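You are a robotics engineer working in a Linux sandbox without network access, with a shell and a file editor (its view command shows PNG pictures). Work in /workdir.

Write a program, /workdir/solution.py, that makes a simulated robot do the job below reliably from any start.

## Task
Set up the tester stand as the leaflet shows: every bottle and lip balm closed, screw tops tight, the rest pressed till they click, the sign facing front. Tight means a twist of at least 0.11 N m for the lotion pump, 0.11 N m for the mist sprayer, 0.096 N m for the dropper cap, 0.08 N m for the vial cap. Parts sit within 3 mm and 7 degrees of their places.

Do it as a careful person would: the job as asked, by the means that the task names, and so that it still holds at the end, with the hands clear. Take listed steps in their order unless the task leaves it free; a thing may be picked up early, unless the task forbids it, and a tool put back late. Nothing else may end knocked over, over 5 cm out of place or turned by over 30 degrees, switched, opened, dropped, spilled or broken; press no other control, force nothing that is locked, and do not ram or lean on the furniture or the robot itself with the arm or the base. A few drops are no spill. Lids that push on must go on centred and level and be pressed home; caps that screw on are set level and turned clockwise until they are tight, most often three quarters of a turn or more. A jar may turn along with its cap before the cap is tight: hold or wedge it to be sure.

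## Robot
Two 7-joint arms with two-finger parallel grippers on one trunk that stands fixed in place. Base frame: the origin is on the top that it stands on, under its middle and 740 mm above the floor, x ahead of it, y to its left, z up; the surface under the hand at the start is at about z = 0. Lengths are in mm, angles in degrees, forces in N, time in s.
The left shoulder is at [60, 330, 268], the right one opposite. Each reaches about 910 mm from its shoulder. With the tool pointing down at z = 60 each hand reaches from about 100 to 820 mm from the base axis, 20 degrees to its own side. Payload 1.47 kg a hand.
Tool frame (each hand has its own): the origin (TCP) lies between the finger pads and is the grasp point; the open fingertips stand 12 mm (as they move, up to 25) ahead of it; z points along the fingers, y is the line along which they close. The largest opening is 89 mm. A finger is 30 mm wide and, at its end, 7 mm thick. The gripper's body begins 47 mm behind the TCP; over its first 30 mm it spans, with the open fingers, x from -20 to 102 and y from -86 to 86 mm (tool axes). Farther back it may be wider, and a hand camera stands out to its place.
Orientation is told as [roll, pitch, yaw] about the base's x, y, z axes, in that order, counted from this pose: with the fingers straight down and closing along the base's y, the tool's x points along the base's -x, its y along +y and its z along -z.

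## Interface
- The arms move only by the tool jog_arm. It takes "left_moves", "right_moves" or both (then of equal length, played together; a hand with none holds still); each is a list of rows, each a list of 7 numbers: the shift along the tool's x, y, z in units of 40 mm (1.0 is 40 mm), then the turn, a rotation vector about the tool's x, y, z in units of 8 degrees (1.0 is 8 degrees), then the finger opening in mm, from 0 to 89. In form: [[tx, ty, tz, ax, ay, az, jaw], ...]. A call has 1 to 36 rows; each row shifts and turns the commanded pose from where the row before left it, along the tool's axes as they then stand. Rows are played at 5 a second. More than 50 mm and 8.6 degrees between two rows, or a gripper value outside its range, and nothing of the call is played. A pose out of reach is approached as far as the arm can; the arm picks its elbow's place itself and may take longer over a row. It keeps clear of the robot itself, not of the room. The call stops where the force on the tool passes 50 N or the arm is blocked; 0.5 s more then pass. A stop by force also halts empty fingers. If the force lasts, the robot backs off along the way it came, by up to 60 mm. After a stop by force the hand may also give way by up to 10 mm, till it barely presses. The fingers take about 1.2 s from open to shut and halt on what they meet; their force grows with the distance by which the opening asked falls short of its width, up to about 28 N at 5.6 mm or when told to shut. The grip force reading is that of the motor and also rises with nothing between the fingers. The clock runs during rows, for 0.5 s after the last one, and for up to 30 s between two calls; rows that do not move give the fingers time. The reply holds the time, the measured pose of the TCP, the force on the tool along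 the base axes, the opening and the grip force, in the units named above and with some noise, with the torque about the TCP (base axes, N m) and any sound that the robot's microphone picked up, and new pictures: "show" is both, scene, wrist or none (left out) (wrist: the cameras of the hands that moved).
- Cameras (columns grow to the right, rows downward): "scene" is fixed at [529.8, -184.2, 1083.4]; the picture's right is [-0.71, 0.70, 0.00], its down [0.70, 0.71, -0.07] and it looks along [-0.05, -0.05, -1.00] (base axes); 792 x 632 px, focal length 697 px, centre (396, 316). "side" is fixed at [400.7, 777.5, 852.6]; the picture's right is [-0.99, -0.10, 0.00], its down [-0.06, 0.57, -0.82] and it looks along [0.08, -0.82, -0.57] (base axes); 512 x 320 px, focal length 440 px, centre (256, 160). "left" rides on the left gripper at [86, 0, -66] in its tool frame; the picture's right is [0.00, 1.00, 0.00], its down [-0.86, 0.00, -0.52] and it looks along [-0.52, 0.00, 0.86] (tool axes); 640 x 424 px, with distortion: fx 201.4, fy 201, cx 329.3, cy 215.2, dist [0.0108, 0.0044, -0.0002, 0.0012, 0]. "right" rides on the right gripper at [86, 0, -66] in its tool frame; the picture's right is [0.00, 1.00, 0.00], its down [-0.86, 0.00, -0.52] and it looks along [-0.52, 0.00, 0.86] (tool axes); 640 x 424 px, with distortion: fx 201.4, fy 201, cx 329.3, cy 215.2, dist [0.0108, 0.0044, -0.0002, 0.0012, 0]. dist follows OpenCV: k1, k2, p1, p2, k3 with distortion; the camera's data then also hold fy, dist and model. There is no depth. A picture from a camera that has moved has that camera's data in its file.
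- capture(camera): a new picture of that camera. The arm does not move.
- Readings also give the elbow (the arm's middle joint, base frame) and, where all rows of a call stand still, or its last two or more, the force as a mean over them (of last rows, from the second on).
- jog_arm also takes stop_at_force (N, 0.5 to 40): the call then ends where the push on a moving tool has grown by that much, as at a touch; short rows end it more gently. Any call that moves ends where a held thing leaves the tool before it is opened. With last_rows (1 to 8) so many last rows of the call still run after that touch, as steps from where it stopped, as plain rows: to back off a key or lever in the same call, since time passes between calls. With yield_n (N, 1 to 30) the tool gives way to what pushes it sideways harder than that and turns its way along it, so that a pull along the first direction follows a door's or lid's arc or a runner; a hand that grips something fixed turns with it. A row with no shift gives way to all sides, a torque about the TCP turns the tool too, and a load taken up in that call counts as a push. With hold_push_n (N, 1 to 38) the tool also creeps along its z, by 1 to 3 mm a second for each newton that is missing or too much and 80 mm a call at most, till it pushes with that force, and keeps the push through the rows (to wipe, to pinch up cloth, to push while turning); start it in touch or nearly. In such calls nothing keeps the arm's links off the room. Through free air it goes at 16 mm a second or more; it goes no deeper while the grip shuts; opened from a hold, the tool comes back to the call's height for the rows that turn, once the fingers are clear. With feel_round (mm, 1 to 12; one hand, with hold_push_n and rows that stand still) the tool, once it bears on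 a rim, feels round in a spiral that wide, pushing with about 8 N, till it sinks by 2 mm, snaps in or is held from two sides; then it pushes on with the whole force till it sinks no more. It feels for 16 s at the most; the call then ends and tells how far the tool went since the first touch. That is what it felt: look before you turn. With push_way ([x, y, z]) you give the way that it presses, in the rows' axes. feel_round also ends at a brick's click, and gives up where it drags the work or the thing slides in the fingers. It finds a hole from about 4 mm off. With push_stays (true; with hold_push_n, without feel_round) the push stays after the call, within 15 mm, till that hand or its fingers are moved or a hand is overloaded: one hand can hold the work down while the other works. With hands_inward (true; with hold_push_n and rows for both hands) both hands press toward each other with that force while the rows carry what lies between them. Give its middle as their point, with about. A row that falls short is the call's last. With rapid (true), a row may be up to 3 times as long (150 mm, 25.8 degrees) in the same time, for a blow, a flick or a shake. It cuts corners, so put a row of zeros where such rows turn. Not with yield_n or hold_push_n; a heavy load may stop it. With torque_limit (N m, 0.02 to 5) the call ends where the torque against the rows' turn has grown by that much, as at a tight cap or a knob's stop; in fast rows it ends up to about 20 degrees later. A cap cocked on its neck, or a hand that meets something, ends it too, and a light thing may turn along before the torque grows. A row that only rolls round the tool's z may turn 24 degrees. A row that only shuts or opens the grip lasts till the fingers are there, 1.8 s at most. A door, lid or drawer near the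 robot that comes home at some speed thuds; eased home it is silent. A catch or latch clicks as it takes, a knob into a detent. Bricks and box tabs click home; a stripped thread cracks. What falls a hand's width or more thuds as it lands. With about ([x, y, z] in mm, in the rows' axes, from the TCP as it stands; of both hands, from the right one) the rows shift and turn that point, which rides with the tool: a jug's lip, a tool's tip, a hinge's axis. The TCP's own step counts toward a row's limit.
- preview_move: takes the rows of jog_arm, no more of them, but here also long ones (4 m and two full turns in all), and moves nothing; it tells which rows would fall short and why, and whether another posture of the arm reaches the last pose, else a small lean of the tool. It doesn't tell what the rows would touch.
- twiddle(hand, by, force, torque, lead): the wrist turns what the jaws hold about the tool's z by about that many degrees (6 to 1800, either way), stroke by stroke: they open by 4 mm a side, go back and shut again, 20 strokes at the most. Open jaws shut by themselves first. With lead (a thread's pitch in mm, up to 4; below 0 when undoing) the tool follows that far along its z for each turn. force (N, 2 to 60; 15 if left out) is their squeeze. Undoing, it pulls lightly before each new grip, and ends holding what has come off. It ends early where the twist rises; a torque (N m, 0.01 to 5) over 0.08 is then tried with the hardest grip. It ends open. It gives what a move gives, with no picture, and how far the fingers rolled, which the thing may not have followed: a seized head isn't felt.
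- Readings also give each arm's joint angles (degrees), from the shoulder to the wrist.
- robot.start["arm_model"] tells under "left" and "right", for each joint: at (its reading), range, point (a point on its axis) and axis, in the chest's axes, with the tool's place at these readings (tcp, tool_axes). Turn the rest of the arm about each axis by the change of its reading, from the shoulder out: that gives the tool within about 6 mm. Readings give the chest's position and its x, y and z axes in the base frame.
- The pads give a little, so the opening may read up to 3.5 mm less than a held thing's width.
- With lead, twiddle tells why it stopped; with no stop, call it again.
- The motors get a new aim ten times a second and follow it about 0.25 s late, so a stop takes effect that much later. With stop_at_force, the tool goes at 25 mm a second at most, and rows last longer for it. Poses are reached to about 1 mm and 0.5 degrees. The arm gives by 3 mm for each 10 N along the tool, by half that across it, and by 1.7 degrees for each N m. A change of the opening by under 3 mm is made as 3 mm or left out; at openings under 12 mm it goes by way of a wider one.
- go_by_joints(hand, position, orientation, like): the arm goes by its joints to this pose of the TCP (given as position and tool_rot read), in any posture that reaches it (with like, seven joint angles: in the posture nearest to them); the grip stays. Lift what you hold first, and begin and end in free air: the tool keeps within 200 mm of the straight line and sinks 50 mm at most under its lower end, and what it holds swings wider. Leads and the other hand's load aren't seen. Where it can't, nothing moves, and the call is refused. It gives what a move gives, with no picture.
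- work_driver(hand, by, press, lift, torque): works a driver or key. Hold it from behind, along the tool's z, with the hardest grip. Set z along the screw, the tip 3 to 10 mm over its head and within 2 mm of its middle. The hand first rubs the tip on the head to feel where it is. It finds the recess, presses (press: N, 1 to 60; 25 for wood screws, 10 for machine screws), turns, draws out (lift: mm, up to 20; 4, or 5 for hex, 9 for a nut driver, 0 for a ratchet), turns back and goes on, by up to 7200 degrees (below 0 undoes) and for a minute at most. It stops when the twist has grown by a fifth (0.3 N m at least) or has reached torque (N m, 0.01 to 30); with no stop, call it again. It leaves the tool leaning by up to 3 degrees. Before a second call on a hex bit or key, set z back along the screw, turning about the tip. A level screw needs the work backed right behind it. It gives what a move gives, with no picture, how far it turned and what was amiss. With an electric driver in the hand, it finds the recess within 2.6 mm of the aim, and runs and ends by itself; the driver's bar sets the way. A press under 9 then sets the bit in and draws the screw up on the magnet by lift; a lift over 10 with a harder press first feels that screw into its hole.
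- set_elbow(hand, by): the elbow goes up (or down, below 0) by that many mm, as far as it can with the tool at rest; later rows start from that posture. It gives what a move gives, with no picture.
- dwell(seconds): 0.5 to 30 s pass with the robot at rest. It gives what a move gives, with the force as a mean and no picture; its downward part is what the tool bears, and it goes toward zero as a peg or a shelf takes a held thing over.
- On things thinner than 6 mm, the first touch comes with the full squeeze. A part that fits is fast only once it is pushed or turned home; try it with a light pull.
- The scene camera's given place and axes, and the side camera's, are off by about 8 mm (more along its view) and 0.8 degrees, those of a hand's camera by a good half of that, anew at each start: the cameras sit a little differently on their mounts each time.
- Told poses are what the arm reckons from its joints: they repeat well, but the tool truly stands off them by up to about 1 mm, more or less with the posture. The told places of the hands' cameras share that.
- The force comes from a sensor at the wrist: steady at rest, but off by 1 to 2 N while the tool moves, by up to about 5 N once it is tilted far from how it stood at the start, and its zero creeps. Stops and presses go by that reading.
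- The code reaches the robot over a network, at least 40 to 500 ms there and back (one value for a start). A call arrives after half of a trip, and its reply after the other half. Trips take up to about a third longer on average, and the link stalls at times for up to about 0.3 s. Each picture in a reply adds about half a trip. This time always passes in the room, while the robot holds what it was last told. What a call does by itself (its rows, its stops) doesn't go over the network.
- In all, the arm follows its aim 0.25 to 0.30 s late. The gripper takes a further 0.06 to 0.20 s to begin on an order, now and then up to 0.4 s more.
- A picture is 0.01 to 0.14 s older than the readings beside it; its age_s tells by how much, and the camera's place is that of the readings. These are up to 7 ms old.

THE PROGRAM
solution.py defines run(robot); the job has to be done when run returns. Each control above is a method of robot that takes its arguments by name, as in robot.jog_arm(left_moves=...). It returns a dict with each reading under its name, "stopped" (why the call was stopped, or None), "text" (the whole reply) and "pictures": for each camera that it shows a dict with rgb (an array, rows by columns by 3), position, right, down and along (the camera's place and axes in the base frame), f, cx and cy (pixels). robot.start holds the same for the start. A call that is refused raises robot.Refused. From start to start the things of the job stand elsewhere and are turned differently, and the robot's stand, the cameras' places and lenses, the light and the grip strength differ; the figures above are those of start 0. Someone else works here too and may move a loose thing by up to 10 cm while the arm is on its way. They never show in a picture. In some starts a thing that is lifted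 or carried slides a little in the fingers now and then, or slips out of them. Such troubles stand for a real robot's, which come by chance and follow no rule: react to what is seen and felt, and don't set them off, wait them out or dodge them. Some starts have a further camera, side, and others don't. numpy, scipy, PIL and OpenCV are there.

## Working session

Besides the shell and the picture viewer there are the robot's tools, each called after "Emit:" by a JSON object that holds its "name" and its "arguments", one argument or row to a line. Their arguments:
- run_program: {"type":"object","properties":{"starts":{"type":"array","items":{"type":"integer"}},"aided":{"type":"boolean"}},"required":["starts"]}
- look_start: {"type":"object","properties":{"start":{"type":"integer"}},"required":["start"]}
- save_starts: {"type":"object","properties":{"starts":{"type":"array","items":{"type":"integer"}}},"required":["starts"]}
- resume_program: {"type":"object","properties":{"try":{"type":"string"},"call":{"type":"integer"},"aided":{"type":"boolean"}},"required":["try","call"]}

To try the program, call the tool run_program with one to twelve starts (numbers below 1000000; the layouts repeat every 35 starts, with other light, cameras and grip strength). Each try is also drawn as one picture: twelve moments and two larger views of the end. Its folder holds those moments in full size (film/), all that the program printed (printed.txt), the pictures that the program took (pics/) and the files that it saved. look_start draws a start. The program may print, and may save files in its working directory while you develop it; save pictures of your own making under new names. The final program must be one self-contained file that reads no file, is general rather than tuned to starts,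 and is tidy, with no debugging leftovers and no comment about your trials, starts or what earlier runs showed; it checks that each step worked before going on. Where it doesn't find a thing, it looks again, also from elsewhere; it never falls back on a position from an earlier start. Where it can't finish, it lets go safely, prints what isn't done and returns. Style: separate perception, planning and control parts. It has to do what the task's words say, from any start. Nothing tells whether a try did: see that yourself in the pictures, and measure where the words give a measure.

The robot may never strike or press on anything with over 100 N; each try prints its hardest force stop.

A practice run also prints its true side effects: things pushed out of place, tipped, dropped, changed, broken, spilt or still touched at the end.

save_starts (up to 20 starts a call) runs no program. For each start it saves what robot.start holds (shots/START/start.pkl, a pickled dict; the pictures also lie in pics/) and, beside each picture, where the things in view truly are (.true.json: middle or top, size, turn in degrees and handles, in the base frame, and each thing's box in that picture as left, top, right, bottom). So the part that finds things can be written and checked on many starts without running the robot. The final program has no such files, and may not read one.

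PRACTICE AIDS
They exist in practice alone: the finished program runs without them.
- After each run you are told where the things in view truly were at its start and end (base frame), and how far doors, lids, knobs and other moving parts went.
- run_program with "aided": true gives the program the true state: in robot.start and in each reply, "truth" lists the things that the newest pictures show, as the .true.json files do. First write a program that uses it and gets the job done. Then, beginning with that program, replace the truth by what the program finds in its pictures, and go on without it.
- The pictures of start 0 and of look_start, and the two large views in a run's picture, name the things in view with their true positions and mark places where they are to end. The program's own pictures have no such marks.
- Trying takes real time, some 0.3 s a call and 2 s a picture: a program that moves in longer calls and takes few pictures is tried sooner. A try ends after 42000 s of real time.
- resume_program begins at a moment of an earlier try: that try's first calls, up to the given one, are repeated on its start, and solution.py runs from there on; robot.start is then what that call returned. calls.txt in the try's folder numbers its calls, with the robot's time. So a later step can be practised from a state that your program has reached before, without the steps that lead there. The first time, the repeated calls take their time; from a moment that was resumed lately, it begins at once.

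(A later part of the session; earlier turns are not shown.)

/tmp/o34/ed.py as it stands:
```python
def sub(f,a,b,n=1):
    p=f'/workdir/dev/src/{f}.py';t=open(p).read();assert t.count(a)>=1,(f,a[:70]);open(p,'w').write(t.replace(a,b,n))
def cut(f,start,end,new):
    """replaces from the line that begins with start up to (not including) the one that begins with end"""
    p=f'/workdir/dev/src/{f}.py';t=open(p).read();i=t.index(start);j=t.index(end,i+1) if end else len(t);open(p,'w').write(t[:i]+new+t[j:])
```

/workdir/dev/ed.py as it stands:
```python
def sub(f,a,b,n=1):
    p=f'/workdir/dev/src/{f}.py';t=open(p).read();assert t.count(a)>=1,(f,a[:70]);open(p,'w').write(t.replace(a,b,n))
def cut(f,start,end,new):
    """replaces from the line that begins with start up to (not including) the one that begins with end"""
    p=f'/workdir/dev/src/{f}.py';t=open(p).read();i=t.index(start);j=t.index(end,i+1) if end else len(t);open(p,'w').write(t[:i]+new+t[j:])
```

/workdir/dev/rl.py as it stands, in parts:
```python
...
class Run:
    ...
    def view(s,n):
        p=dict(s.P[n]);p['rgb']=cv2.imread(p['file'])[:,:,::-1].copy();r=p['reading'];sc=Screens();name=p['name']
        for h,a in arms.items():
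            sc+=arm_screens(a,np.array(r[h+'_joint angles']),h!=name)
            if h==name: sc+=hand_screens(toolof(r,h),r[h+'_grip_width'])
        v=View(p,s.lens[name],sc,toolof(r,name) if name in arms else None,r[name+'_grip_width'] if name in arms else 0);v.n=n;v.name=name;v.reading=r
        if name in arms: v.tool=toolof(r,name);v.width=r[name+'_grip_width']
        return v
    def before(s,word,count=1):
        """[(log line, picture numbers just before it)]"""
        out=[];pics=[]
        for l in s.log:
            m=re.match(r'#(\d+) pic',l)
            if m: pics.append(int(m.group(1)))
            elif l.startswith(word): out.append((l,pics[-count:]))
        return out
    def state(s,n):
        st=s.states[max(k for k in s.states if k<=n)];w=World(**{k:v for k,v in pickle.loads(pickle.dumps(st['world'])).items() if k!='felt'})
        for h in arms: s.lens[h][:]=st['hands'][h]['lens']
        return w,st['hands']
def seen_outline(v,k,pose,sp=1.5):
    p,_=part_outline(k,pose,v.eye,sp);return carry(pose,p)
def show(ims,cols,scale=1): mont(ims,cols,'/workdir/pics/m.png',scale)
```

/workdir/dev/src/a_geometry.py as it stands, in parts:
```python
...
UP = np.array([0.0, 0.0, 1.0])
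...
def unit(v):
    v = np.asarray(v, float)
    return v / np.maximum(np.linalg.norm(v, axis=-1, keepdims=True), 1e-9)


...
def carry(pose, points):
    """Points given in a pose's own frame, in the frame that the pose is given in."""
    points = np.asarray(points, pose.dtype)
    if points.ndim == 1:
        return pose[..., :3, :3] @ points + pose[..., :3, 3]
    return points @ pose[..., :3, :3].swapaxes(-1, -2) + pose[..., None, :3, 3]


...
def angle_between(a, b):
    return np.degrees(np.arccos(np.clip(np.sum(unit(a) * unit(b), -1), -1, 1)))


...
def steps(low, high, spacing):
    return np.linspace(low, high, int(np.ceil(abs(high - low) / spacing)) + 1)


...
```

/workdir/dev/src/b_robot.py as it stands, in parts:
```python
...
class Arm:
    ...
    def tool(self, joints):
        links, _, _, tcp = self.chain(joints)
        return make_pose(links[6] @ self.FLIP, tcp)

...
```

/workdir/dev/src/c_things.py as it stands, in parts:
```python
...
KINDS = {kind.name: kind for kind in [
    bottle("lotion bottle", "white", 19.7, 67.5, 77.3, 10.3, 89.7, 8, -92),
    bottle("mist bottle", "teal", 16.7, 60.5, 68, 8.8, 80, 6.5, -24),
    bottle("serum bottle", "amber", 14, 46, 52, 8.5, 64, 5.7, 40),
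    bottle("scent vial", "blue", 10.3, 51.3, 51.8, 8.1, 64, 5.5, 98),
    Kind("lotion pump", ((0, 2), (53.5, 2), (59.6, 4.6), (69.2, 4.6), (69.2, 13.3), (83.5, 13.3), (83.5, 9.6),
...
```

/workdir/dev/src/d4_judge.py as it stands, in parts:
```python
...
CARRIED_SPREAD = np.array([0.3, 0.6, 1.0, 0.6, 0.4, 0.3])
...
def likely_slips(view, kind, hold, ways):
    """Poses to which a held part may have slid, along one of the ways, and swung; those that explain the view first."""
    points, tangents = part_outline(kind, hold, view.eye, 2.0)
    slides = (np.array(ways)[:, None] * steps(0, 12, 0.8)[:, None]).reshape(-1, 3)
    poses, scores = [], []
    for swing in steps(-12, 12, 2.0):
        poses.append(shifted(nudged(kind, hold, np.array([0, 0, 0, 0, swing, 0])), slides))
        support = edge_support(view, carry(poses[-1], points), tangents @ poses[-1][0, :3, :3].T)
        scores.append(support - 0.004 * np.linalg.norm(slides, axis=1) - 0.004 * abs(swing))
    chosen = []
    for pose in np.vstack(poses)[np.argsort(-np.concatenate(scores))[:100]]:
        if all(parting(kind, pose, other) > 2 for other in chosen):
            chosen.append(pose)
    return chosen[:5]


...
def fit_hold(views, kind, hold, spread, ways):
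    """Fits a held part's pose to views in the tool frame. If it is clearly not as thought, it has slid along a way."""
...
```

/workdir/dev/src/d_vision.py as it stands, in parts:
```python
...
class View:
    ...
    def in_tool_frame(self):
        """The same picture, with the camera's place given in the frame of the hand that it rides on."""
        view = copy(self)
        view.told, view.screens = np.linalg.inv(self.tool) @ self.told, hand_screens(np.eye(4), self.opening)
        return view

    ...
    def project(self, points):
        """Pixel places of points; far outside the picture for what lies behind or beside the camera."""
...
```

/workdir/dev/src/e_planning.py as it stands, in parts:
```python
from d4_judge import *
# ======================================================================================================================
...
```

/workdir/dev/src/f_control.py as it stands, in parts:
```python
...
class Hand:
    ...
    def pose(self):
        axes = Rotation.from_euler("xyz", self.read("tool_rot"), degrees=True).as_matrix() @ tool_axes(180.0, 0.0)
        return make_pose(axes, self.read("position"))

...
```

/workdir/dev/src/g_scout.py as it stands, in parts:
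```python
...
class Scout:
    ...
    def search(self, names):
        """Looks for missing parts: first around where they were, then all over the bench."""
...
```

```bash
cd /workdir/runs; n=$(grep -n "STEP purple tube" 040_start61/out.txt | head -1 | cut -d: -f1); sed -n "$n,$((n+42))p" 040_start61/out.txt | cut -c1-190; echo ======; n=$(grep -n "did not get where" 040_start60/out.txt | head -1 | cut -d: -f1); sed -n "$((n-24)),$((n+26))p" 040_start60/out.txt | cut -c1-190
```

```text
STEP purple tube
#833 1474s R jog1  p[526.1,-279.3,169.4] r[-0,0,50] F[-0.1,-0.2,0.1] M[0.010,0.010,0.020] w55.5 g0 
#834 1476s R go_by_j dq3 q[-13,43,18,73,-34,61,81]  p[741.6,-405.5,143.5] r[0,19,114] F[-0.6,-0.1,-0.4] M[-0.040,-0.030,0.040] w55.5 g0 
#835 1477s R go_by_j dq1 q[-24,51,30,64,-43,64,72]  p[765.9,-463.9,144.4] r[0,19,120] F[0.1,0.6,0.6] M[-0.070,0.040,0.010] w55.5 g0 
#836 pic right
#837 1480s R go_by_j dq1 q[10,51,-2,73,-61,66,116]  p[754.7,-406.4,113.6] r[0,55,105] F[0.1,-0.2,0.2] M[0.010,0.040,0.010] w55.5 g0 
#838 pic right
LOCATE purple tube set() [-287.3  -78.4   43.7] [ 0.4  0.9 -0.5] h-122 t0
PLAN purple tube 3.5 right span17 [ 6.2  0.  49.8] (-305, -10, 35, 1.7) (-265, -10, 35, 1.4)
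#839 1483s R jog1  p[754.8,-406.4,113.5] r[0,55,105] F[0.1,0.0,0.2] M[0.000,0.050,0.010] w34.8 g0 
#840 1485s R go_by_j dq3 q[-15,53,8,57,-9,63,155]  p[767.8,-471.4,128.1] r[-5,-6,18] F[-0.1,-0.1,0.3] M[0.000,0.010,0.030] w34.5 g0 
#841 1486s R go_by_j dq3 q[-18,53,10,56,-4,62,159]  p[772.2,-479.8,138.8] r[0,-10,10] F[-0.3,-0.3,0.0] M[0.020,-0.020,0.040] w34.5 g0 
#842 pic right
SIGHT purple tube 0.85 0.84 n137 d0.49 [-0.4 -0.4 -0. ]
#843 1489s R jog2 {'stop_at_force': 10.0} p[772.2,-480.7,84.8] r[0,-10,10] F[-0.3,0.0,0.4] M[-0.010,-0.010,0.030] w34.5 g0 
#844 pic right
SIGHT purple tube 0.84 0.89 n195 d0.45 [0.3 0.3 0.3]
#845 1491s R jog5 {'stop_at_force': 4.0} p[772.5,-479.7,69.0] r[-0,-10,10] F[0.0,0.0,0.4] M[-0.010,0.030,0.030] w34.5 g0 
#846 1492s R jog3 {'stop_at_force': 4.0} p[773.0,-480.4,57.9] r[0,-10,10] F[0.2,0.0,0.4] M[-0.010,0.050,0.030] w34.5 g0 
#847 1494s R jog1  p[773.1,-480.4,57.9] r[0,-10,10] F[0.1,-0.2,0.5] M[0.000,0.030,0.030] w16.8 g28 
#848 1495s R jog3  p[772.6,-479.5,139.5] r[0,-10,10] F[0.1,-0.1,0.8] M[-0.010,0.050,0.030] w16.8 g28 
#849 pic right
HOLD 0.94 n183 d0.51 [0.6 0.3 0.1] 0.5
#850 1498s R go_by_j dq0 q[24,13,-20,106,-3,52,149]  p[630.3,-302.1,226.5] r[-11,-5,38] F[0.1,-0.1,0.3] M[0.000,0.040,0.030] w0.0 g23 heard: thud | stopped (right hand): the held thing left 
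Trouble: the right arm was stopped on its way (stopped (right hand): the held thing left the tool; the commanded pose is now the measured one).
Putting down: the purple tube slipped out of the fingers.
STEP purple tube
#851 1500s R jog1  p[630.3,-302.1,226.5] r[-11,-5,38] F[0.2,0.0,0.3] M[-0.020,0.060,0.020] w55.5 g0 heard: thud
#852 1502s R go_by_j dq1 q[9,31,-1,89,-21,55,79]  p[696.0,-295.1,161.8] r[0,19,120] F[-0.1,-0.1,0.2] M[0.010,0.010,0.030] w55.5 g0 
#853 pic right
#854 1504s R go_by_j dq0 q[30,15,-15,113,-20,50,88]  p[590.9,-234.8,161.8] r[0,19,120] F[0.1,-0.1,0.0] M[0.000,0.040,0.020] w55.5 g0 
#855 pic right
#856 1506s R go_by_j dq1 q[24,23,-23,101,-10,64,112]  p[597.9,-355.3,161.9] r[0,19,75] F[0.0,-0.1,0.3] M[0.000,0.010,0.020] w55.5 g0 
#857 pic right
#858 1508s R go_by_j dq2 q[13,-10,-24,114,-12,81,128]  p[452.6,-452.6,299.4] r[-0,10,45] F[-0.2,-0.3,0.4] M[0.030,-0.020,0.020] w55.5 g0 
#859 1511s L go_by_j dq1 q[25,17,14,110,32,52,-100]  p[436.5,-80.5,168.7] r[-0,29,61] F[-0.6,-0.4,-0.8] M[-0.010,0.000,0.030] w88.8 g0 
#860 1513s L go_by_j dq1 q[30,21,13,107,34,51,-100]  p[423.6,-113.2,156.1] r[0,31,60] F[-0.4,-0.2,-0.8] M[-0.020,0.040,0.020] w88.8 g0 
#861 pic left
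#862 1515s L go_by_j dq1 q[16,15,23,114,26,66,-124]  p[360.1,-35.9,156.2] r[0,31,30] F[-0.5,-0.7,-0.7] M[0.060,0.040,-0.030] w88.8 g0 
#863 pic left
#864 1517s L go_by_j dq0 q[13,8,49,129,36,43,-100]  p[219.3,-133.5,155.8] r[-0,31,45] F[-1.0,-0.3,-0.7] M[0.020,-0.020,0.030] w88.8 g0 
#865 pic left
#866 1519s L go_by_j dq3 q[-23,-29,13,140,17,71,-107]  p[389.0,333.2,249.5] r[-0,10,90] F[-0.7,-0.2,0.0] M[0.040,-0.030,0.020] w88.8 g0 
======
#63 pic right
LOCATE mist bottle set() [-260.5   85.    57.4] [ 0.2  0.5 -0.4] h-61 t0
PLAN mist bottle 2.0 right span33 [ 0.   0.1 62. ] (-305, 0, 51, 1.0) (-235, 0, 51, 1.0)
#64 140s R jog1  p[628.3,-454.4,101.2] r[0,67,75] F[-0.2,-0.2,0.2] M[0.060,-0.030,0.010] w51.2 g0 
#65 142s R go_by_j dq4 q[-20,33,4,66,-30,67,137]  p[692.7,-625.0,312.5] r[-29,10,32] F[-0.1,-0.5,-0.6] M[0.040,-0.020,0.020] w51.2 g0 
#66 144s R go_by_j dq1 q[-19,25,-3,94,1,61,148]  p[605.0,-540.8,171.4] r[-0,-0,10] F[-0.4,0.0,0.6] M[0.010,-0.060,0.000] w51.2 g0 
#67 pic right
SIGHT mist bottle 0.90 0.94 n100 d0.46 [0.1 0.4 0. ]
#68 148s R jog3 {'stop_at_force': 10.0} p[604.9,-540.1,97.1] r[-0,0,10] F[-0.2,0.1,0.2] M[-0.020,-0.030,0.000] w51.2 g0 
#69 pic right
SIGHT mist bottle 0.92 0.93 n165 d0.43 [-0.  -0.1 -0. ]
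#70 151s R jog5 {'stop_at_force': 4.0} p[605.2,-541.3,82.2] r[0,0,10] F[0.0,-0.1,0.1] M[0.020,0.000,-0.010] w51.2 g0 
#71 153s R jog4 {'stop_at_force': 4.0} p[605.0,-539.9,68.7] r[0,0,10] F[0.0,0.2,0.1] M[-0.040,-0.010,-0.010] w51.2 g0 
#72 155s R jog1  p[605.2,-540.5,69.5] r[0,0,10] F[-0.3,-0.2,0.6] M[-0.070,0.000,-0.010] w32.3 g28 
#73 157s R jog4  p[605.2,-540.2,171.5] r[-0,0,10] F[0.1,0.2,-1.0] M[-0.030,0.020,-0.010] w32.0 g27 
#74 pic right
HOLD 0.51 n153 d0.60 [-0.2  0.4  0. ] 0.4
#75 160s R go_by_j dq2 q[-15,3,-4,94,-2,49,117]  p[641.5,-539.1,435.4] r[-32,-13,48] F[0.0,0.0,-0.8] M[0.030,0.000,-0.020] w32.0 g28 
#76 162s R go_by_j dq1 q[8,-6,-7,129,-1,57,101]  p[485.3,-324.3,196.3] r[0,-0,80] F[-0.2,-0.1,-0.8] M[0.020,-0.020,-0.010] w32.0 g28 
#77 pic right
HOLD 0.47 n153 d0.40 [-0.  -0.3  0. ] 0.6
#78 165s R jog2 {'stop_at_force': 10.0} p[493.1,-290.9,180.4] r[0,-0,80] F[-0.1,-0.1,-0.8] M[0.030,-0.020,-0.010] w32.0 g28 
#79 pic right
#80 169s R jog2 {'stop_at_force': 10.0} p[493.6,-289.2,130.4] r[0,0,80] F[-0.3,0.6,0.7] M[-0.040,0.010,-0.010] w32.0 g28 STOP2 touch
Trouble: the right hand did not get where it was sent (stopped in row 2 (right hand): the force on the tool changed by as much as was asked; the commanded pose now lies on the row's line, as
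#81 171s R jog3  p[493.1,-289.8,197.0] r[1,0,80] F[-0.1,0.0,-0.9] M[0.010,-0.010,-0.010] w32.0 g28 
#82 174s R go_by_j dq8 q[-3,3,-16,101,1,43,94]  p[645.8,-525.4,393.8] r[-34,-3,67] F[-0.1,0.1,-0.6] M[0.020,0.000,-0.020] w32.0 g28 
#83 176s R go_by_j dq1 q[-9,18,-12,113,5,49,97]  p[552.7,-507.9,120.3] r[0,-0,60] F[0.1,0.3,-0.9] M[-0.050,0.010,-0.010] w32.0 g28 
#84 pic right
HOLD 0.70 n163 d0.53 [ 0.  -0.1  9.6] 7.1
#85 180s R jog7 {'stop_at_force': 4.0} p[552.2,-509.9,89.3] r[-0,-7,60] F[0.0,0.2,0.2] M[0.000,0.000,-0.020] w32.0 g28 STOP7 touch
#86 182s R jog1  p[551.8,-508.6,89.1] r[0,-7,60] F[-0.1,0.1,-0.1] M[-0.010,-0.020,-0.020] w50.9 g0 
#87 184s R jog2  p[551.3,-508.5,119.9] r[0,-7,60] F[0.0,0.4,-0.1] M[-0.050,-0.010,-0.020] w50.9 g0 
STEP mist bottle
#88 185s R jog1  p[551.3,-508.5,119.4] r[0,-7,60] F[-0.1,0.2,-0.1] M[-0.040,-0.020,-0.020] w55.7 g0 
#89 187s R go_by_j dq1 q[-14,18,-12,106,10,59,60]  p[553.2,-534.1,157.5] r[-0,-5,90] F[0.0,-0.1,0.1] M[0.000,0.000,-0.010] w55.7 g0 
#90 pic right
#91 190s R go_by_j dq3 q[-11,14,-9,111,2,55,-30]  p[552.9,-506.0,156.8] r[1,-0,-171] F[-0.1,-0.1,0.1] M[0.010,-0.010,-0.010] w55.7 g0 
#92 193s R go_by_j dq2 q[-6,12,-10,114,-3,52,-104]  p[553.2,-481.5,158.0] r[0,-5,-90] F[-0.2,0.1,0.1] M[-0.010,-0.030,0.000] w55.7 g0 
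#93 pic right
LOCATE mist bottle set() [-198.5   92.5   57.5] [  2.2   5.2 -10.3] h-44 t0
PLAN mist bottle 1.2 right span33 [ 0. -0. 62.] (-85, 0, 51, 0.6) (-55, 0, 51, 0.6)
#94 196s R jog1  p[553.3,-481.5,157.9] r[0,-5,-90] F[-0.3,-0.1,-0.1] M[0.010,-0.040,-0.010] w50.9 g0 
#95 198s R go_by_j dq0 q[-12,14,-8,109,2,57,-71]  p[555.8,-502.1,171.7] r[-0,-0,-130] F[0.2,0.2,-0.3] M[-0.030,0.030,-0.010] w50.9 g0 
#96 pic right
SIGHT mist bottle 0.93 0.93 n102 d0.46 [ 0.2 -0.4  0.1]
#97 202s R jog3 {'stop_at_force': 10.0} p[555.9,-502.8,96.3] r[0,0,-130] F[0.0,0.3,0.1] M[-0.040,-0.010,-0.010] w50.9 g0 
#98 pic right
SIGHT mist bottle 0.93 0.92 n170 d0.42 [ 0.1  0.1 -0. ]
#99 205s R jog4 {'stop_at_force': 4.0} p[556.1,-502.8,81.5] r[0,0,-130] F[-0.2,0.1,0.1] M[-0.020,-0.030,-0.010] w50.9 g0 
#100 207s R jog4 {'stop_at_force': 4.0} p[556.5,-503.2,69.9] r[0,0,-130] F[0.0,0.1,0.0] M[-0.020,0.000,0.000] w50.9 g0 
```

```bash
cd /workdir/dev; cat > _t.py <<'E'
from rl import *
r=Run('040_start60');ims=[]
for n in (69,74,77,84):
    w,h=r.state(n+1);v=r.view(n);im=cv2.imread(r.P[n]['file']);hh=h['right']
    if hh.get('hold') is not None and n>70:
        k=KINDS['mist bottle'];uv=v.project(seen_outline(v,k,v.tool@hh['hold']))
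        for p in uv: cv2.circle(im,(int(p[0]),int(p[1])),1,(0,0,255),-1)
    ims.append(im[120:424,130:530])
show(ims,2,1.5)
E
python _t.py; grep -n "Trouble\|Putting" /workdir/runs/040_start60/out.txt | cut -c1-100; n=$(grep -n "left the tool" /workdir/runs/040_start60/out.txt | head -1 | cut -d: -f1); sed -n "$((n-6)),$((n+1))p" /workdir/runs/040_start60/out.txt | cut -c1-170
```

```text
103:Trouble: the right hand did not get where it was sent (stopped in row 2 (right hand): the force 
136:Trouble: the right arm was stopped on its way (stopped (right hand): the held thing left the too
137:Putting down: the mist bottle slipped out of the fingers.
#100 207s R jog4 {'stop_at_force': 4.0} p[556.5,-503.2,69.9] r[0,0,-130] F[0.0,0.1,0.0] M[-0.020,0.000,0.000] w50.9 g0 
#101 209s R jog1  p[556.6,-503.1,70.4] r[0,0,-130] F[-0.3,0.3,0.7] M[0.010,-0.030,-0.010] w32.6 g27 
#102 210s R jog4  p[556.4,-502.9,171.3] r[0,0,-130] F[-0.1,0.2,-1.1] M[-0.030,-0.020,-0.010] w32.6 g28 
#103 pic right
HOLD 0.98 n157 d0.55 [-0.3  0.5 -0.1] 0.5
#104 214s R go_by_j dq2 q[1,-5,-25,126,-11,51,-82]  p[476.5,-548.9,214.5] r[8,-6,-116] F[0.1,0.2,-0.9] M[-0.020,0.010,-0.020] w32.6 g28 
#105 215s R go_by_j dq4 q[12,-6,-13,129,-3,57,-78]  p[490.7,-338.2,198.9] r[1,-1,-101] F[0.1,0.8,-0.2] M[-0.120,0.020,-0.010] w0.0 g18 heard: thud | stopped (right hand):
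Trouble: the right arm was stopped on its way (stopped (right hand): the held thing left the tool; the commanded pose is now the measured one).
```

View /workdir/pics/m.png

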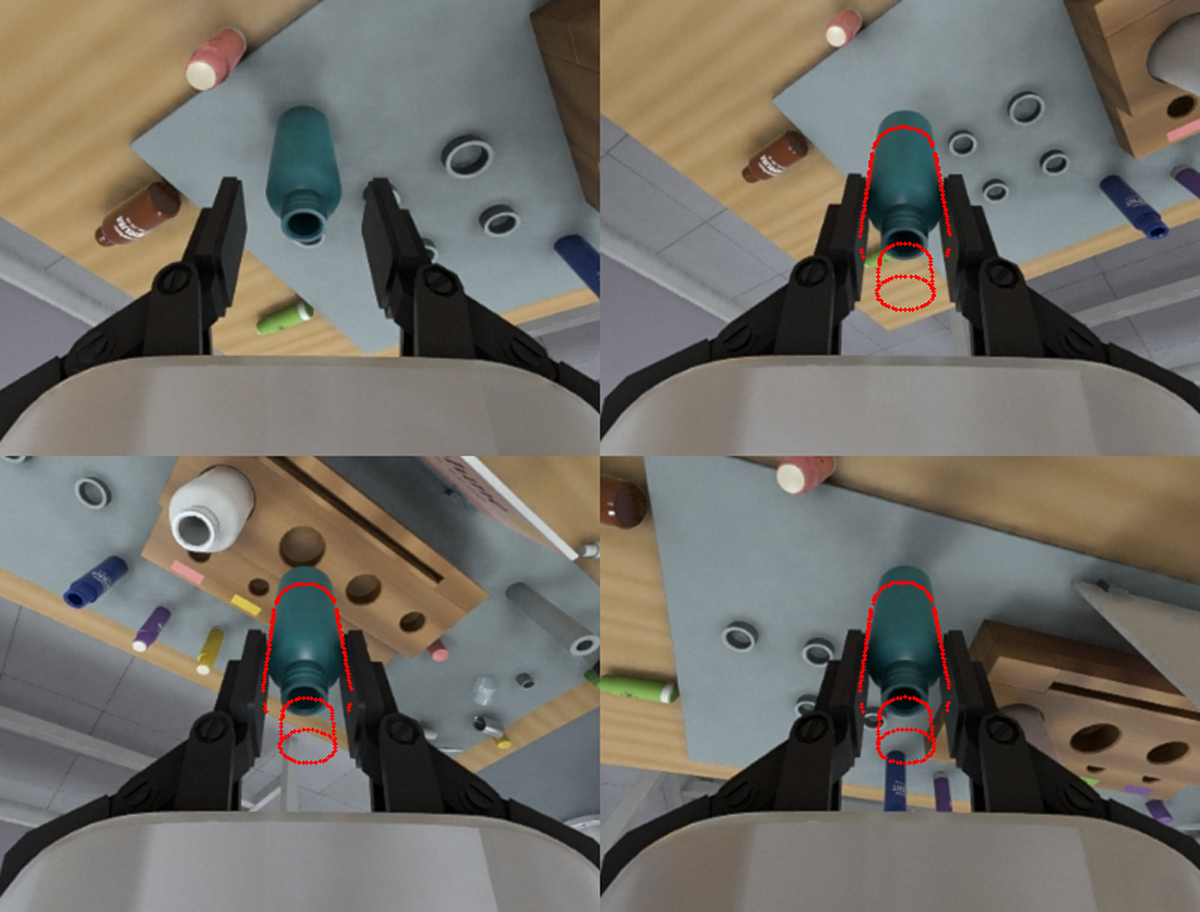

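```bash
cd /workdir/dev; sed -n 20,60p harness.py | grep -n "state" | cut -c1-300; python - <<'E'
from ed import *
sub('d4_judge','steps(0, 12, 0.8)[:, None]).reshape(-1, 3)','steps(0, 12 if kind.short else 28, 0.8)[:, None]).reshape(-1, 3)')
E
cat > thold2.py <<'E'
"""Development only: refits the doubtful holds of long parts in some runs."""
from rl import *
import glob
for d in sorted(sum([glob.glob(f'/workdir/runs/{a}*') for a in sys.argv[1:]],[])):
    r=Run(d.split('/')[-1])
    for l,p in r.before('HOLD'):
        if float(l[5:9])>0.85 and max(map(abs,map(float,re.search(r'\[(.*)\]',l).group(1).split())))<2: continue
        w,h=r.state(p[0]);v=r.view(p[0]);hh=h[v.name]
        if not hh.get('held') or hh.get('hold') is None: continue
        k=KINDS[hh['held']] if isinstance(hh['held'],str) else KINDS[hh['held'].name]
        if k.short: continue
        down=unit(-UP@v.tool[:3,:3]*[1,0,1]);ax=hh['hold'][:3,2]
        fit=fit_hold([v.in_tool_frame()],k,hh['hold'],CARRIED_SPREAD,[down,ax,-ax])
        m=carry(fit.pose,UP*k.middle)-carry(hh['hold'],UP*k.middle)
        if np.linalg.norm(m)>2 or float(l[5:9])<.65: print(d[-11:],p[0],k.name,l[5:50],'->',f'{fit.near:.2f}',m,round(angle_between(fit.pose[:3,2],ax)),flush=True)
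E
python thold2.py 040 039 036 035 2>&1 | tail -50
```

```text
8:                pickle.dump(('state',s.n,dict(world=w and dict(vars(w)),hands={h.side:dict(lens=h.lens,held=h.held and h.held.name,hold=h.hold,jaw=h.jaw,rise_to=h.rise_to) for h in j.rig.hands})),s.pk)
35:    """with dev/resume.txt = 'RUN CALL' and a start time > 0: takes up that run's state"""
035_start23 1093 sign 0.64 n118 d0.88 [-0.2 -0.2  0.2] 0.2 -> 0.79 [-0.2 -0.5 -0. ] 0
035_start29 46 lotion bottle 0.81 n205 d0.52 [-0.3 -0.5 10.3] 1.3 -> 0.81 [-0.3 -0.5 10.3] 1
035_start31 751 yellow tube 0.28 n179 d0.34 [ 0.   0.3 -0. ] 0.0 -> 0.28 [ 0.   0.3 -0. ] 0
035_start33 115 serum bottle 0.97 n137 d0.49 [-0.2 -0.3  2.4] 1.1 -> 0.97 [-0.2 -0.3  2.4] 1
035_start33 632 pink tube 0.91 n158 d0.46 [-0.8 -0.6 -2.3] 0.2 -> 0.91 [-0.8 -0.6 -2.3] 0
035_start33 635 pink tube 0.89 n166 d0.46 [0.8 0.6 3.1] 1.3 -> 0.89 [0.8 0.6 3.1] 1
035_start33 666 yellow tube 0.91 n130 d0.67 [-2.1 -0.6  4.6] 0.2 -> 0.91 [-2.1 -0.6  4.6] 0
/035_start4 107 serum bottle 0.99 n170 d0.45 [0.4 0.5 3.5] 1.4 -> 0.99 [0.4 0.5 3.5] 1
036_start38 321 mist sprayer 0.90 n174 d0.65 [-0.8  0.   2.2] 0.3 -> 0.90 [-0.8  0.   2.2] 0
036_start40 183 scent vial 0.96 n140 d0.40 [-2.3 -0.1  3.3] 6.2 -> 0.96 [-2.6 -0.1  3.7] 6
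036_start41 795 purple tube 0.52 n179 d0.36 [-0.  -0.1 -0.4] 0.1 -> 0.52 [-0.  -0.1 -0.4] 0
036_start42 100 serum bottle 0.63 n139 d0.58 [-0.   0.1 -0.2] 0.1 -> 0.64 [-0.   0.  -0.4] 0
036_start44 134 scent vial 0.61 n157 d0.61 [-0.  -0.2  0.1] 0.2 -> 0.60 [-0.  -0.1  0.1] 0
036_start44 619 pink tube 0.52 n145 d0.52 [-0.   0.2 -0.3] 0.1 -> 0.54 [-0.1  0.2 -0.3] 0
036_start44 652 yellow tube 0.58 n144 d0.69 [-0.  -0.4  0.1] 0.2 -> 0.58 [-0.  -0.4  0.1] 0
036_start44 656 yellow tube 0.79 n272 d0.64 [-1.4 -0.1  2.9] 0.8 -> 0.82 [-0.4 -0.4  1.9] 1
036_start45 90 mist bottle 0.70 n160 d0.56 [-0.3  0.4  0. ] 1.3 -> 0.83 [-0.1  0.5  4.5] 4
036_start45 204 lotion pump 0.97 n231 d0.57 [-3.3  0.9  0.3] 0.3 -> 0.97 [-3.3  0.9  0.3] 0
036_start48 101 serum bottle 0.78 n137 d0.60 [-0.4  0.5 -0. ] 0.3 -> 0.90 [-0.5  0.7 -3.1] 1
040_start37 134 serum bottle 0.80 n232 d0.53 [ 0.1 -0.1  0. ] 0.1 -> 0.99 [-3.5 -0.2  1.2] 3
040_start39 109 serum bottle 0.96 n321 d0.43 [ 0.3 -0.3  3.7] 0.5 -> 0.97 [ 0.4 -0.1  3.6] 1
040_start60 74 mist bottle 0.51 n153 d0.60 [-0.2  0.4  0. ] 0.4 -> 0.98 [-0.1  0.4 19.9] 1
040_start60 77 mist bottle 0.47 n153 d0.40 [-0.  -0.3  0. ] 0.6 -> 0.90 [ 0.  -0.5 19.3] 2
040_start60 84 mist bottle 0.70 n163 d0.53 [ 0.  -0.1  9.6] 7.1 -> 0.98 [-0.   0.1 19. ] 1
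040_start60 213 serum bottle 0.94 n124 d0.61 [-2.4  0.   0.4] 0.4 -> 0.94 [-2.4  0.   0.4] 0
040_start61 192 scent vial 0.84 n294 d0.43 [ 0.1  0.1 -0. ] 0.1 -> 0.99 [-5.3 -0.   0.9] 2
040_start62 363 dropper cap 0.64 n106 d0.75 [ 0.1 -0.3  0.7] 0.8 -> 0.61 [ 0.4 -0.2  0.1] 0
040_start64 132 scent vial 0.53 n161 d0.60 [-0.3  0.1 -0.3] 0.2 -> 0.54 [-0.   0.1 -0.5] 0
```

```bash
cd /workdir/dev; cat > _t.py <<'E'
from rl import *
ims=[]
for run,n in (('035_start31',751),('036_start41',795),('036_start44',619),('040_start64',132),('040_start37',134),('040_start61',192)):
    r=Run(run);w,h=r.state(n);v=r.view(n);im=cv2.imread(r.P[n]['file']);hh=h['right']
    k=KINDS[hh['held']];uv=v.project(seen_outline(v,k,v.tool@hh['hold'],3))
    im=cv2.resize(im,None,fx=1.6,fy=1.6)
    for p in uv*1.6: cv2.circle(im,(int(p[0]),int(p[1])),1,(0,0,255),-1)
    ims.append(im[250:650,330:730])
    i=next(i for i,l in enumerate(r.log) if l.startswith(f'#{n} pic'));print(run,[l[:60] for l in r.log[i:i+40] if l.startswith(('HOLD','INSERT','Trouble','STEP'))])
show(ims,3,1)
E
python _t.py
```

```text
035_start31 ['HOLD 0.28 n179 d0.34 [ 0.   0.3 -0. ] 0.0', 'INSERT yellow tube gap -0.2 foot 14.7 [-0.5 -0.2]', 'STEP green tube', 'HOLD 0.90 n197 d0.54 [-0.1  1.   0. ] 0.7', 'HOLD 0.88 n197 d0.35 [ 0.1 -0.2  0.6] 0.1']
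036_start41 ['HOLD 0.52 n179 d0.36 [-0.  -0.1 -0.4] 0.1', 'INSERT purple tube gap 12.9 foot 27.9 [-0.3  0.2]', 'INSERT purple tube gap 0.0 foot 15.0 [0.1 0.1]', 'STEP pink cap']
036_start44 ['HOLD 0.52 n145 d0.52 [-0.   0.2 -0.3] 0.1', 'HOLD 0.83 n159 d0.45 [-0.5 -0.6 -0.3] 4.9', 'HOLD 0.87 n320 d0.27 [-0.3 -0.3 -0.3] 0.3', 'INSERT pink tube gap 0.7 foot 16.2 [ 0.4 -0.1]', 'STEP yellow tube']
040_start64 ['HOLD 0.53 n161 d0.60 [-0.3  0.1 -0.3] 0.2', 'HOLD 0.97 n156 d0.33 [-0.   0.3  0.4] 0.1', 'HOLD 0.94 n315 d0.32 [-0.   0.  -0.1] 0.3', 'INSERT scent vial gap -0.9 foot 32.8 [-0.  -0.5]', 'STEP lotion pump']
040_start37 ['HOLD 0.80 n232 d0.53 [ 0.1 -0.1  0. ] 0.1', 'INSERT serum bottle gap 3.6 foot 36.4 [-0.2  0.3]', 'STEP scent vial', 'HOLD 0.97 n150 d0.57 [-0.4  0.5 -0.3] 0.3', 'HOLD 0.94 n151 d0.35 [-0.  -0.1 -0. ] 0.2']
040_start61 ['HOLD 0.84 n294 d0.43 [ 0.1  0.1 -0. ] 0.1', 'INSERT scent vial gap 15.8 foot 49.4 [-0.3 -1.5]', 'HOLD 0.80 n149 d0.45 [-0.6 -0.   0. ] 0.3', 'INSERT scent vial gap 17.5 foot 51.1 [0.5 0.2]', 'INSERT scent vial gap 14.2 foot 47.8 [-0.4 -0.8]', 'INSERT scent vial gap 16.1 foot 49.7 [-0.4 -1.2]', 'INSERT scent vial gap 14.2 foot 47.8 [-0.2 -1.3]', 'INSERT scent vial gap 15.6 foot 49.3 [ 0.  -1.1]', 'INSERT scent vial gap 14.3 foot 47.9 [-0.5 -1.5]']
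```

View /workdir/pics/m.png

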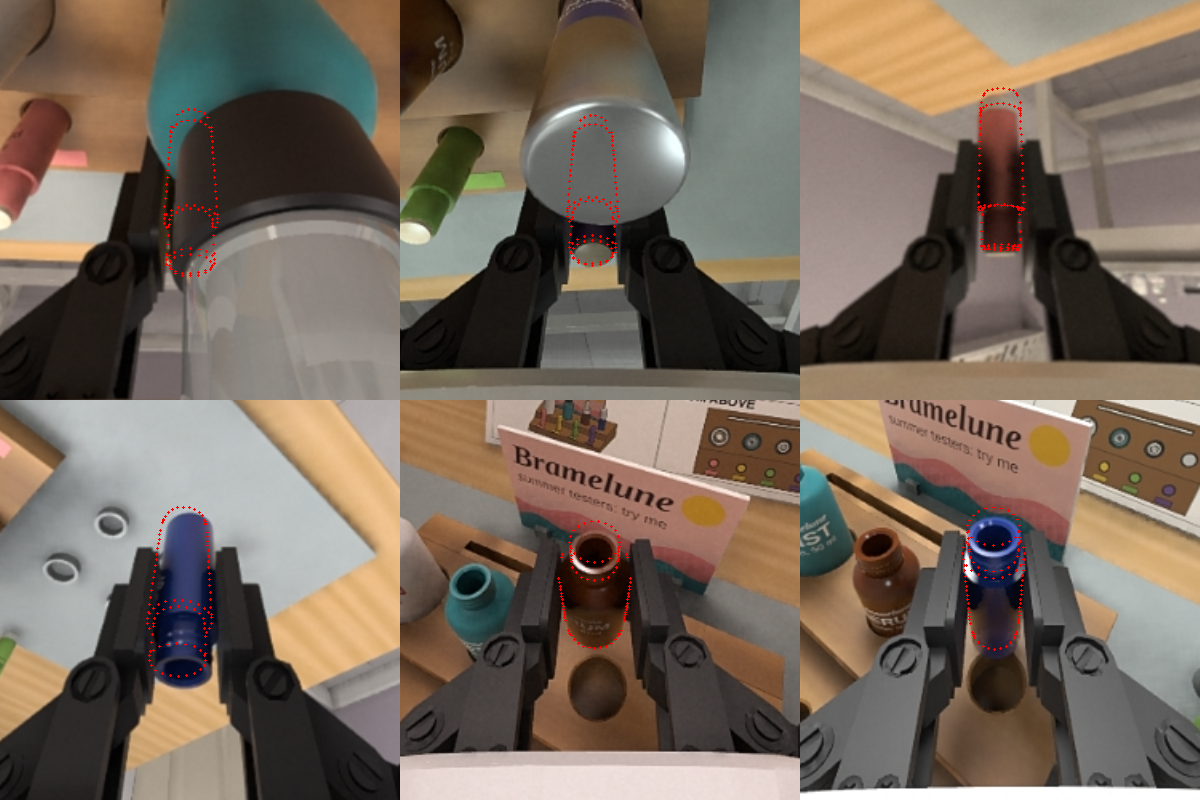

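```bash
cd /workdir/dev; grep -n "^class \|^def \|    def " src/d_vision.py | head -60; sed -n '/^class Screens/,/^class View/p' src/d_vision.py; grep -n -A14 "def in_tool_frame" src/d_vision.py; grep -A16 "^def world_screens" src/d*.py; grep -A32 "^def fit_part" src/d*.py | cut -d- -f2-; ls t*.py
```

```text
11:class Screens:
17:    def __add__(self, other):
20:    def hide(self, eye, points):
43:def hand_screens(tool, opening):
54:def arm_screens(arm, joints, with_hand):
59:def post_screens(world, margin):
64:def bench_screens(world, margin=-0.5, posts=True):
78:class View:
84:    def __init__(self, picture, lens, screens, tool=None, opening=0.0):
93:    def in_tool_frame(self):
100:    def eye(self):
103:    def project(self, points):
116:    def rays(self, pixels):
125:    def frames(self, pixels):
129:    def sees(self, points, screens=None):
134:    def distinct(self, points, screens):
140:    def slopes(self):
145:    def tones(self):
150:def sample(image, pixels, smooth=cv2.INTER_LINEAR):
157:def warmth(view):
163:def find_edges(view, points, tangents, reach):
185:def match_edges(view, pose, points, tangents, reach, faintest):
192:def edge_support(view, outlines, tangents):
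201:def misfit(matches, pose):
207:def circle_outline(centre, radius, count):
212:def line_outline(a, b, spacing):
219:def rectangle_outline(x0, x1, y0, y1, z, spacing):
224:def joined(outlines):
228:def settle(residuals, start, scale, priors, rounds=3):
238:        def stacked(at):
253:def spot_stand(views):
266:    def match(heading):
280:def stand_outline():
297:def finger_outline():
306:def moved(pose, change):
311:def fit_stand(views, stand, screens, spread=(3, 3, 0.7, 0.5), reaches=(2.5, 1.5), lenses=()):
322:    def adopt(values):
327:    def residuals(values):
343:def lens_from_fingers(views):
354:def fit_stand_afresh(views, stand, screens, lenses):
372:def find_board(views, maps, stand, width, height, slope, start, searches):
384:    def scores(poses, step):
401:def find_leaflet(views, stand):
407:def find_sign(views, stand):
class Screens:
    """Things that block the view: boxes as (pose, low corner, high corner) and rods as (end, end, radius)."""

    boxes: list = field(default_factory=list)
    rods: list = field(default_factory=list)

    def __add__(self, other):
        return Screens(self.boxes + other.boxes, self.rods + other.rods)

    def hide(self, eye, points):
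        """Which of the points cannot be seen from the eye."""
        sight = (points - eye).astype(np.float32)
        hidden = np.zeros(len(points), bool)
        for pose, low, high in self.boxes:
            start, pace = (eye - pose[:3, 3]) @ pose[:3, :3], 1 / (pose[:3, :3].T.astype(np.float32) @ sight.T + 1e-9)
            a, b = (np.float32(corner - start)[:, None] * pace for corner in (low, high))
            hidden |= np.maximum(np.minimum(a, b).max(0), 0) < np.minimum(np.maximum(a, b).min(0), 1)
        square = np.sum(sight ** 2, 1)
        for a, b, radius in self.rods:
            axis, length = unit(b - a).astype(np.float32), np.linalg.norm(b - a)
            start = (eye - a).astype(np.float32)
            rise, level = sight @ axis + 1e-9, start @ axis
            across = start - level * axis
            flat = square - rise ** 2 + 1e-6
            closest = -(sight @ across) / flat
            half = np.sqrt(np.maximum(closest ** 2 - (across @ across - radius ** 2) / flat, 0))
            ends = -level / rise, (length - level) / rise
            hidden |= (np.maximum(np.maximum(closest - half, np.minimum(*ends)), 0)
                       < np.minimum(np.minimum(closest + half, np.maximum(*ends)), 1))
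        return hidden


def hand_screens(tool, opening):
    tip, inner = fingertip(opening), opening / 2
    boxes = [(tool, (-26, -56, -140), (26, 56, -43))]
    for side in (tool, tool @ upright(np.zeros(3), 180.0)):
        boxes += [(side, (-17.5, inner - 0.7, tip - 60), (17.5, inner + 8.5, tip + 1.5)),
                  (side, (-10, inner, tip - 45), (10, inner + 15, tip - 6)),
                  (side, (-16, inner, -90), (16, inner + 24, tip - 38)),
                  (side, (-16, inner, -90), (16, 57 + 0.42 * opening, tip - 50))]
    return Screens(boxes)


def arm_screens(arm, joints, with_hand):
    balls = np.vstack([arm.shoulder * [1, 1, 0], arm.balls(joints)[:None if with_hand else arm.WRIST_BALL]])
    return Screens(rods=[(a - 40 * unit(b - a), b + 40 * unit(b - a), 62) for a, b in zip(balls, balls[1:])])


def post_screens(world, margin):
    return Screens(rods=[(*carry(world.stand, [(x, y, 0), (x, y, top + margin)]), radius + margin)
                         for x, y, radius, _, top in POSTS])


def bench_screens(world, margin=-0.5, posts=True):
    """The stand and what stands fixed around it; by default a little smaller, so that its own edges count as seen."""
    x, y = STAND_HALF_LENGTH + margin, STAND_HALF_DEPTH + margin
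    boxes = [(world.stand, (-x, -y, 0), (x, y, LOW_TOP + margin)),
             (world.stand, (-x, STAND_STEP - margin, 0), (x, y, HIGH_TOP + margin))]
    if world.leaflet is not None:
        board = world.leaflet @ make_pose(turn(0, LEAFLET_SLOPE), np.zeros(3))
        boxes.append((board, (-LEAFLET_WIDTH / 2 - 8, -8, -12), (LEAFLET_WIDTH / 2 + 8, LEAFLET_HEIGHT + 8, 10)))
        boxes.append((world.leaflet, (-LEAFLET_WIDTH / 2 - 8, -8, -1), (LEAFLET_WIDTH / 2 + 8, 300, 3)))
    feet = [(foot, foot + UP * 20, 70) for foot in SHOULDER * [(1, 1, 0), (1, -1, 0)]]
    fixed = Screens(boxes, feet + [(np.zeros(3), UP * 800, 75)])
    return fixed + post_screens(world, margin) if posts else fixed


class View:
93:    def in_tool_frame(self):
94-        """The same picture, with the camera's place given in the frame of the hand that it rides on."""
95-        view = copy(self)
96-        view.told, view.screens = np.linalg.inv(self.tool) @ self.told, hand_screens(np.eye(4), self.opening)
97-        return view
98-
99-    @property
100-    def eye(self):
101-        return carry(self.told, self.lens[:3])
102-
103-    def project(self, points):
104-        """Pixel places of points; far outside the picture for what lies behind or beside the camera."""
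105-        axes = self.told[:3, :3] @ cv2.Rodrigues(np.radians(self.lens[3:6]))[0]
106-        local = (points - self.eye.astype(points.dtype)) @ axes.astype(points.dtype)
107-        depth = np.maximum(local[..., 2], 1e-3)
src/d2_parts.py:def world_screens(world, *without):
src/d2_parts.py-    """Everything on the bench but the named parts."""
src/d2_parts.py-    return sum((part_screens(KINDS[name], pose) for name, pose in world.others(*without)), bench_screens(world))
src/d2_parts.py:def fit_part(views, kind, pose, screens, spread, reaches=(3.0, 2.0, 1.3)):
    """Fits a part's pose to the edges in the pictures. Spread tells how far it may be off, along its own axes.

    Blur and glare make a part look a little stouter or slimmer; that is fitted too, lest it be taken for distance.
    """
    x, spread = np.zeros(7), np.r_[spread, 0.0 if kind.length else STOUTNESS_SPREAD] + 1e-3

    def residuals(change):
        stouter = [(view, points + change[6] * unit(points * [1, 1, 0]), *edges) for view, points, *edges in matches]
        return misfit(stouter, nudged(kind, pose, change[:6]))

    for reach in reaches:
        now, matches, looked = nudged(kind, pose, x[:6]), [], 0
        for view in views:
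            pixel = np.linalg.norm(view.eye - carry(now, UP * kind.middle)) / view.focal[0]
            points, tangents = part_outline(kind, now, view.eye, 2 * pixel)
            seen = view.distinct(carry(now, points), screens)
            matches.append(match_edges(view, now, points[seen], tangents[seen], reach, FAINTEST_EDGE))
            looked += len(seen)
        x, information = settle(residuals, x, 0.4 * reach, lambda change: 2 * change / spread, rounds=2)
    doubt = 2 * np.sqrt(np.linalg.eigvalsh(np.linalg.inv(information)[:3, :3])[-1])
    share, near = (np.sum(np.abs(residuals(x)) < pixels) / max(looked, 1) for pixels in (0.7, 1.2))
    return Fit(nudged(kind, pose, x[:6]), share, near, looked, doubt)


def best_fit(views, kind, pose, screens, spread, changes):
    """Fits a part from several changes of a pose, and returns the fit that most edges agree with."""
    fits = [fit_part(views, kind, nudged(kind, pose, np.array(change, float)), screens, spread) for change in changes]
    return max(fits, key=lambda fit: fit.share)


def fit_around(views, kind, pose, screens, spread, span):
    """Fits a part. Where that leaves many edges unexplained, it tries all level shifts of up to span mm."""
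t1.py
t10.py
t2.py
t20.py
t23.py
t29.py
t3.py
t4.py
t5.py
t6.py
t7.py
t8.py
tar.py
tbody.py
tcap.py
tcap2.py
tclose.py
tcov.py
tedge.py
thard.py
thold2.py
top.py
tpeek.py
tposes.py
track.py
tsearch.py
tshort.py
tsight.py
tsign.py
tsign2.py
tsv.py
tway.py
tway2.py
tway3.py
tway4.py
```

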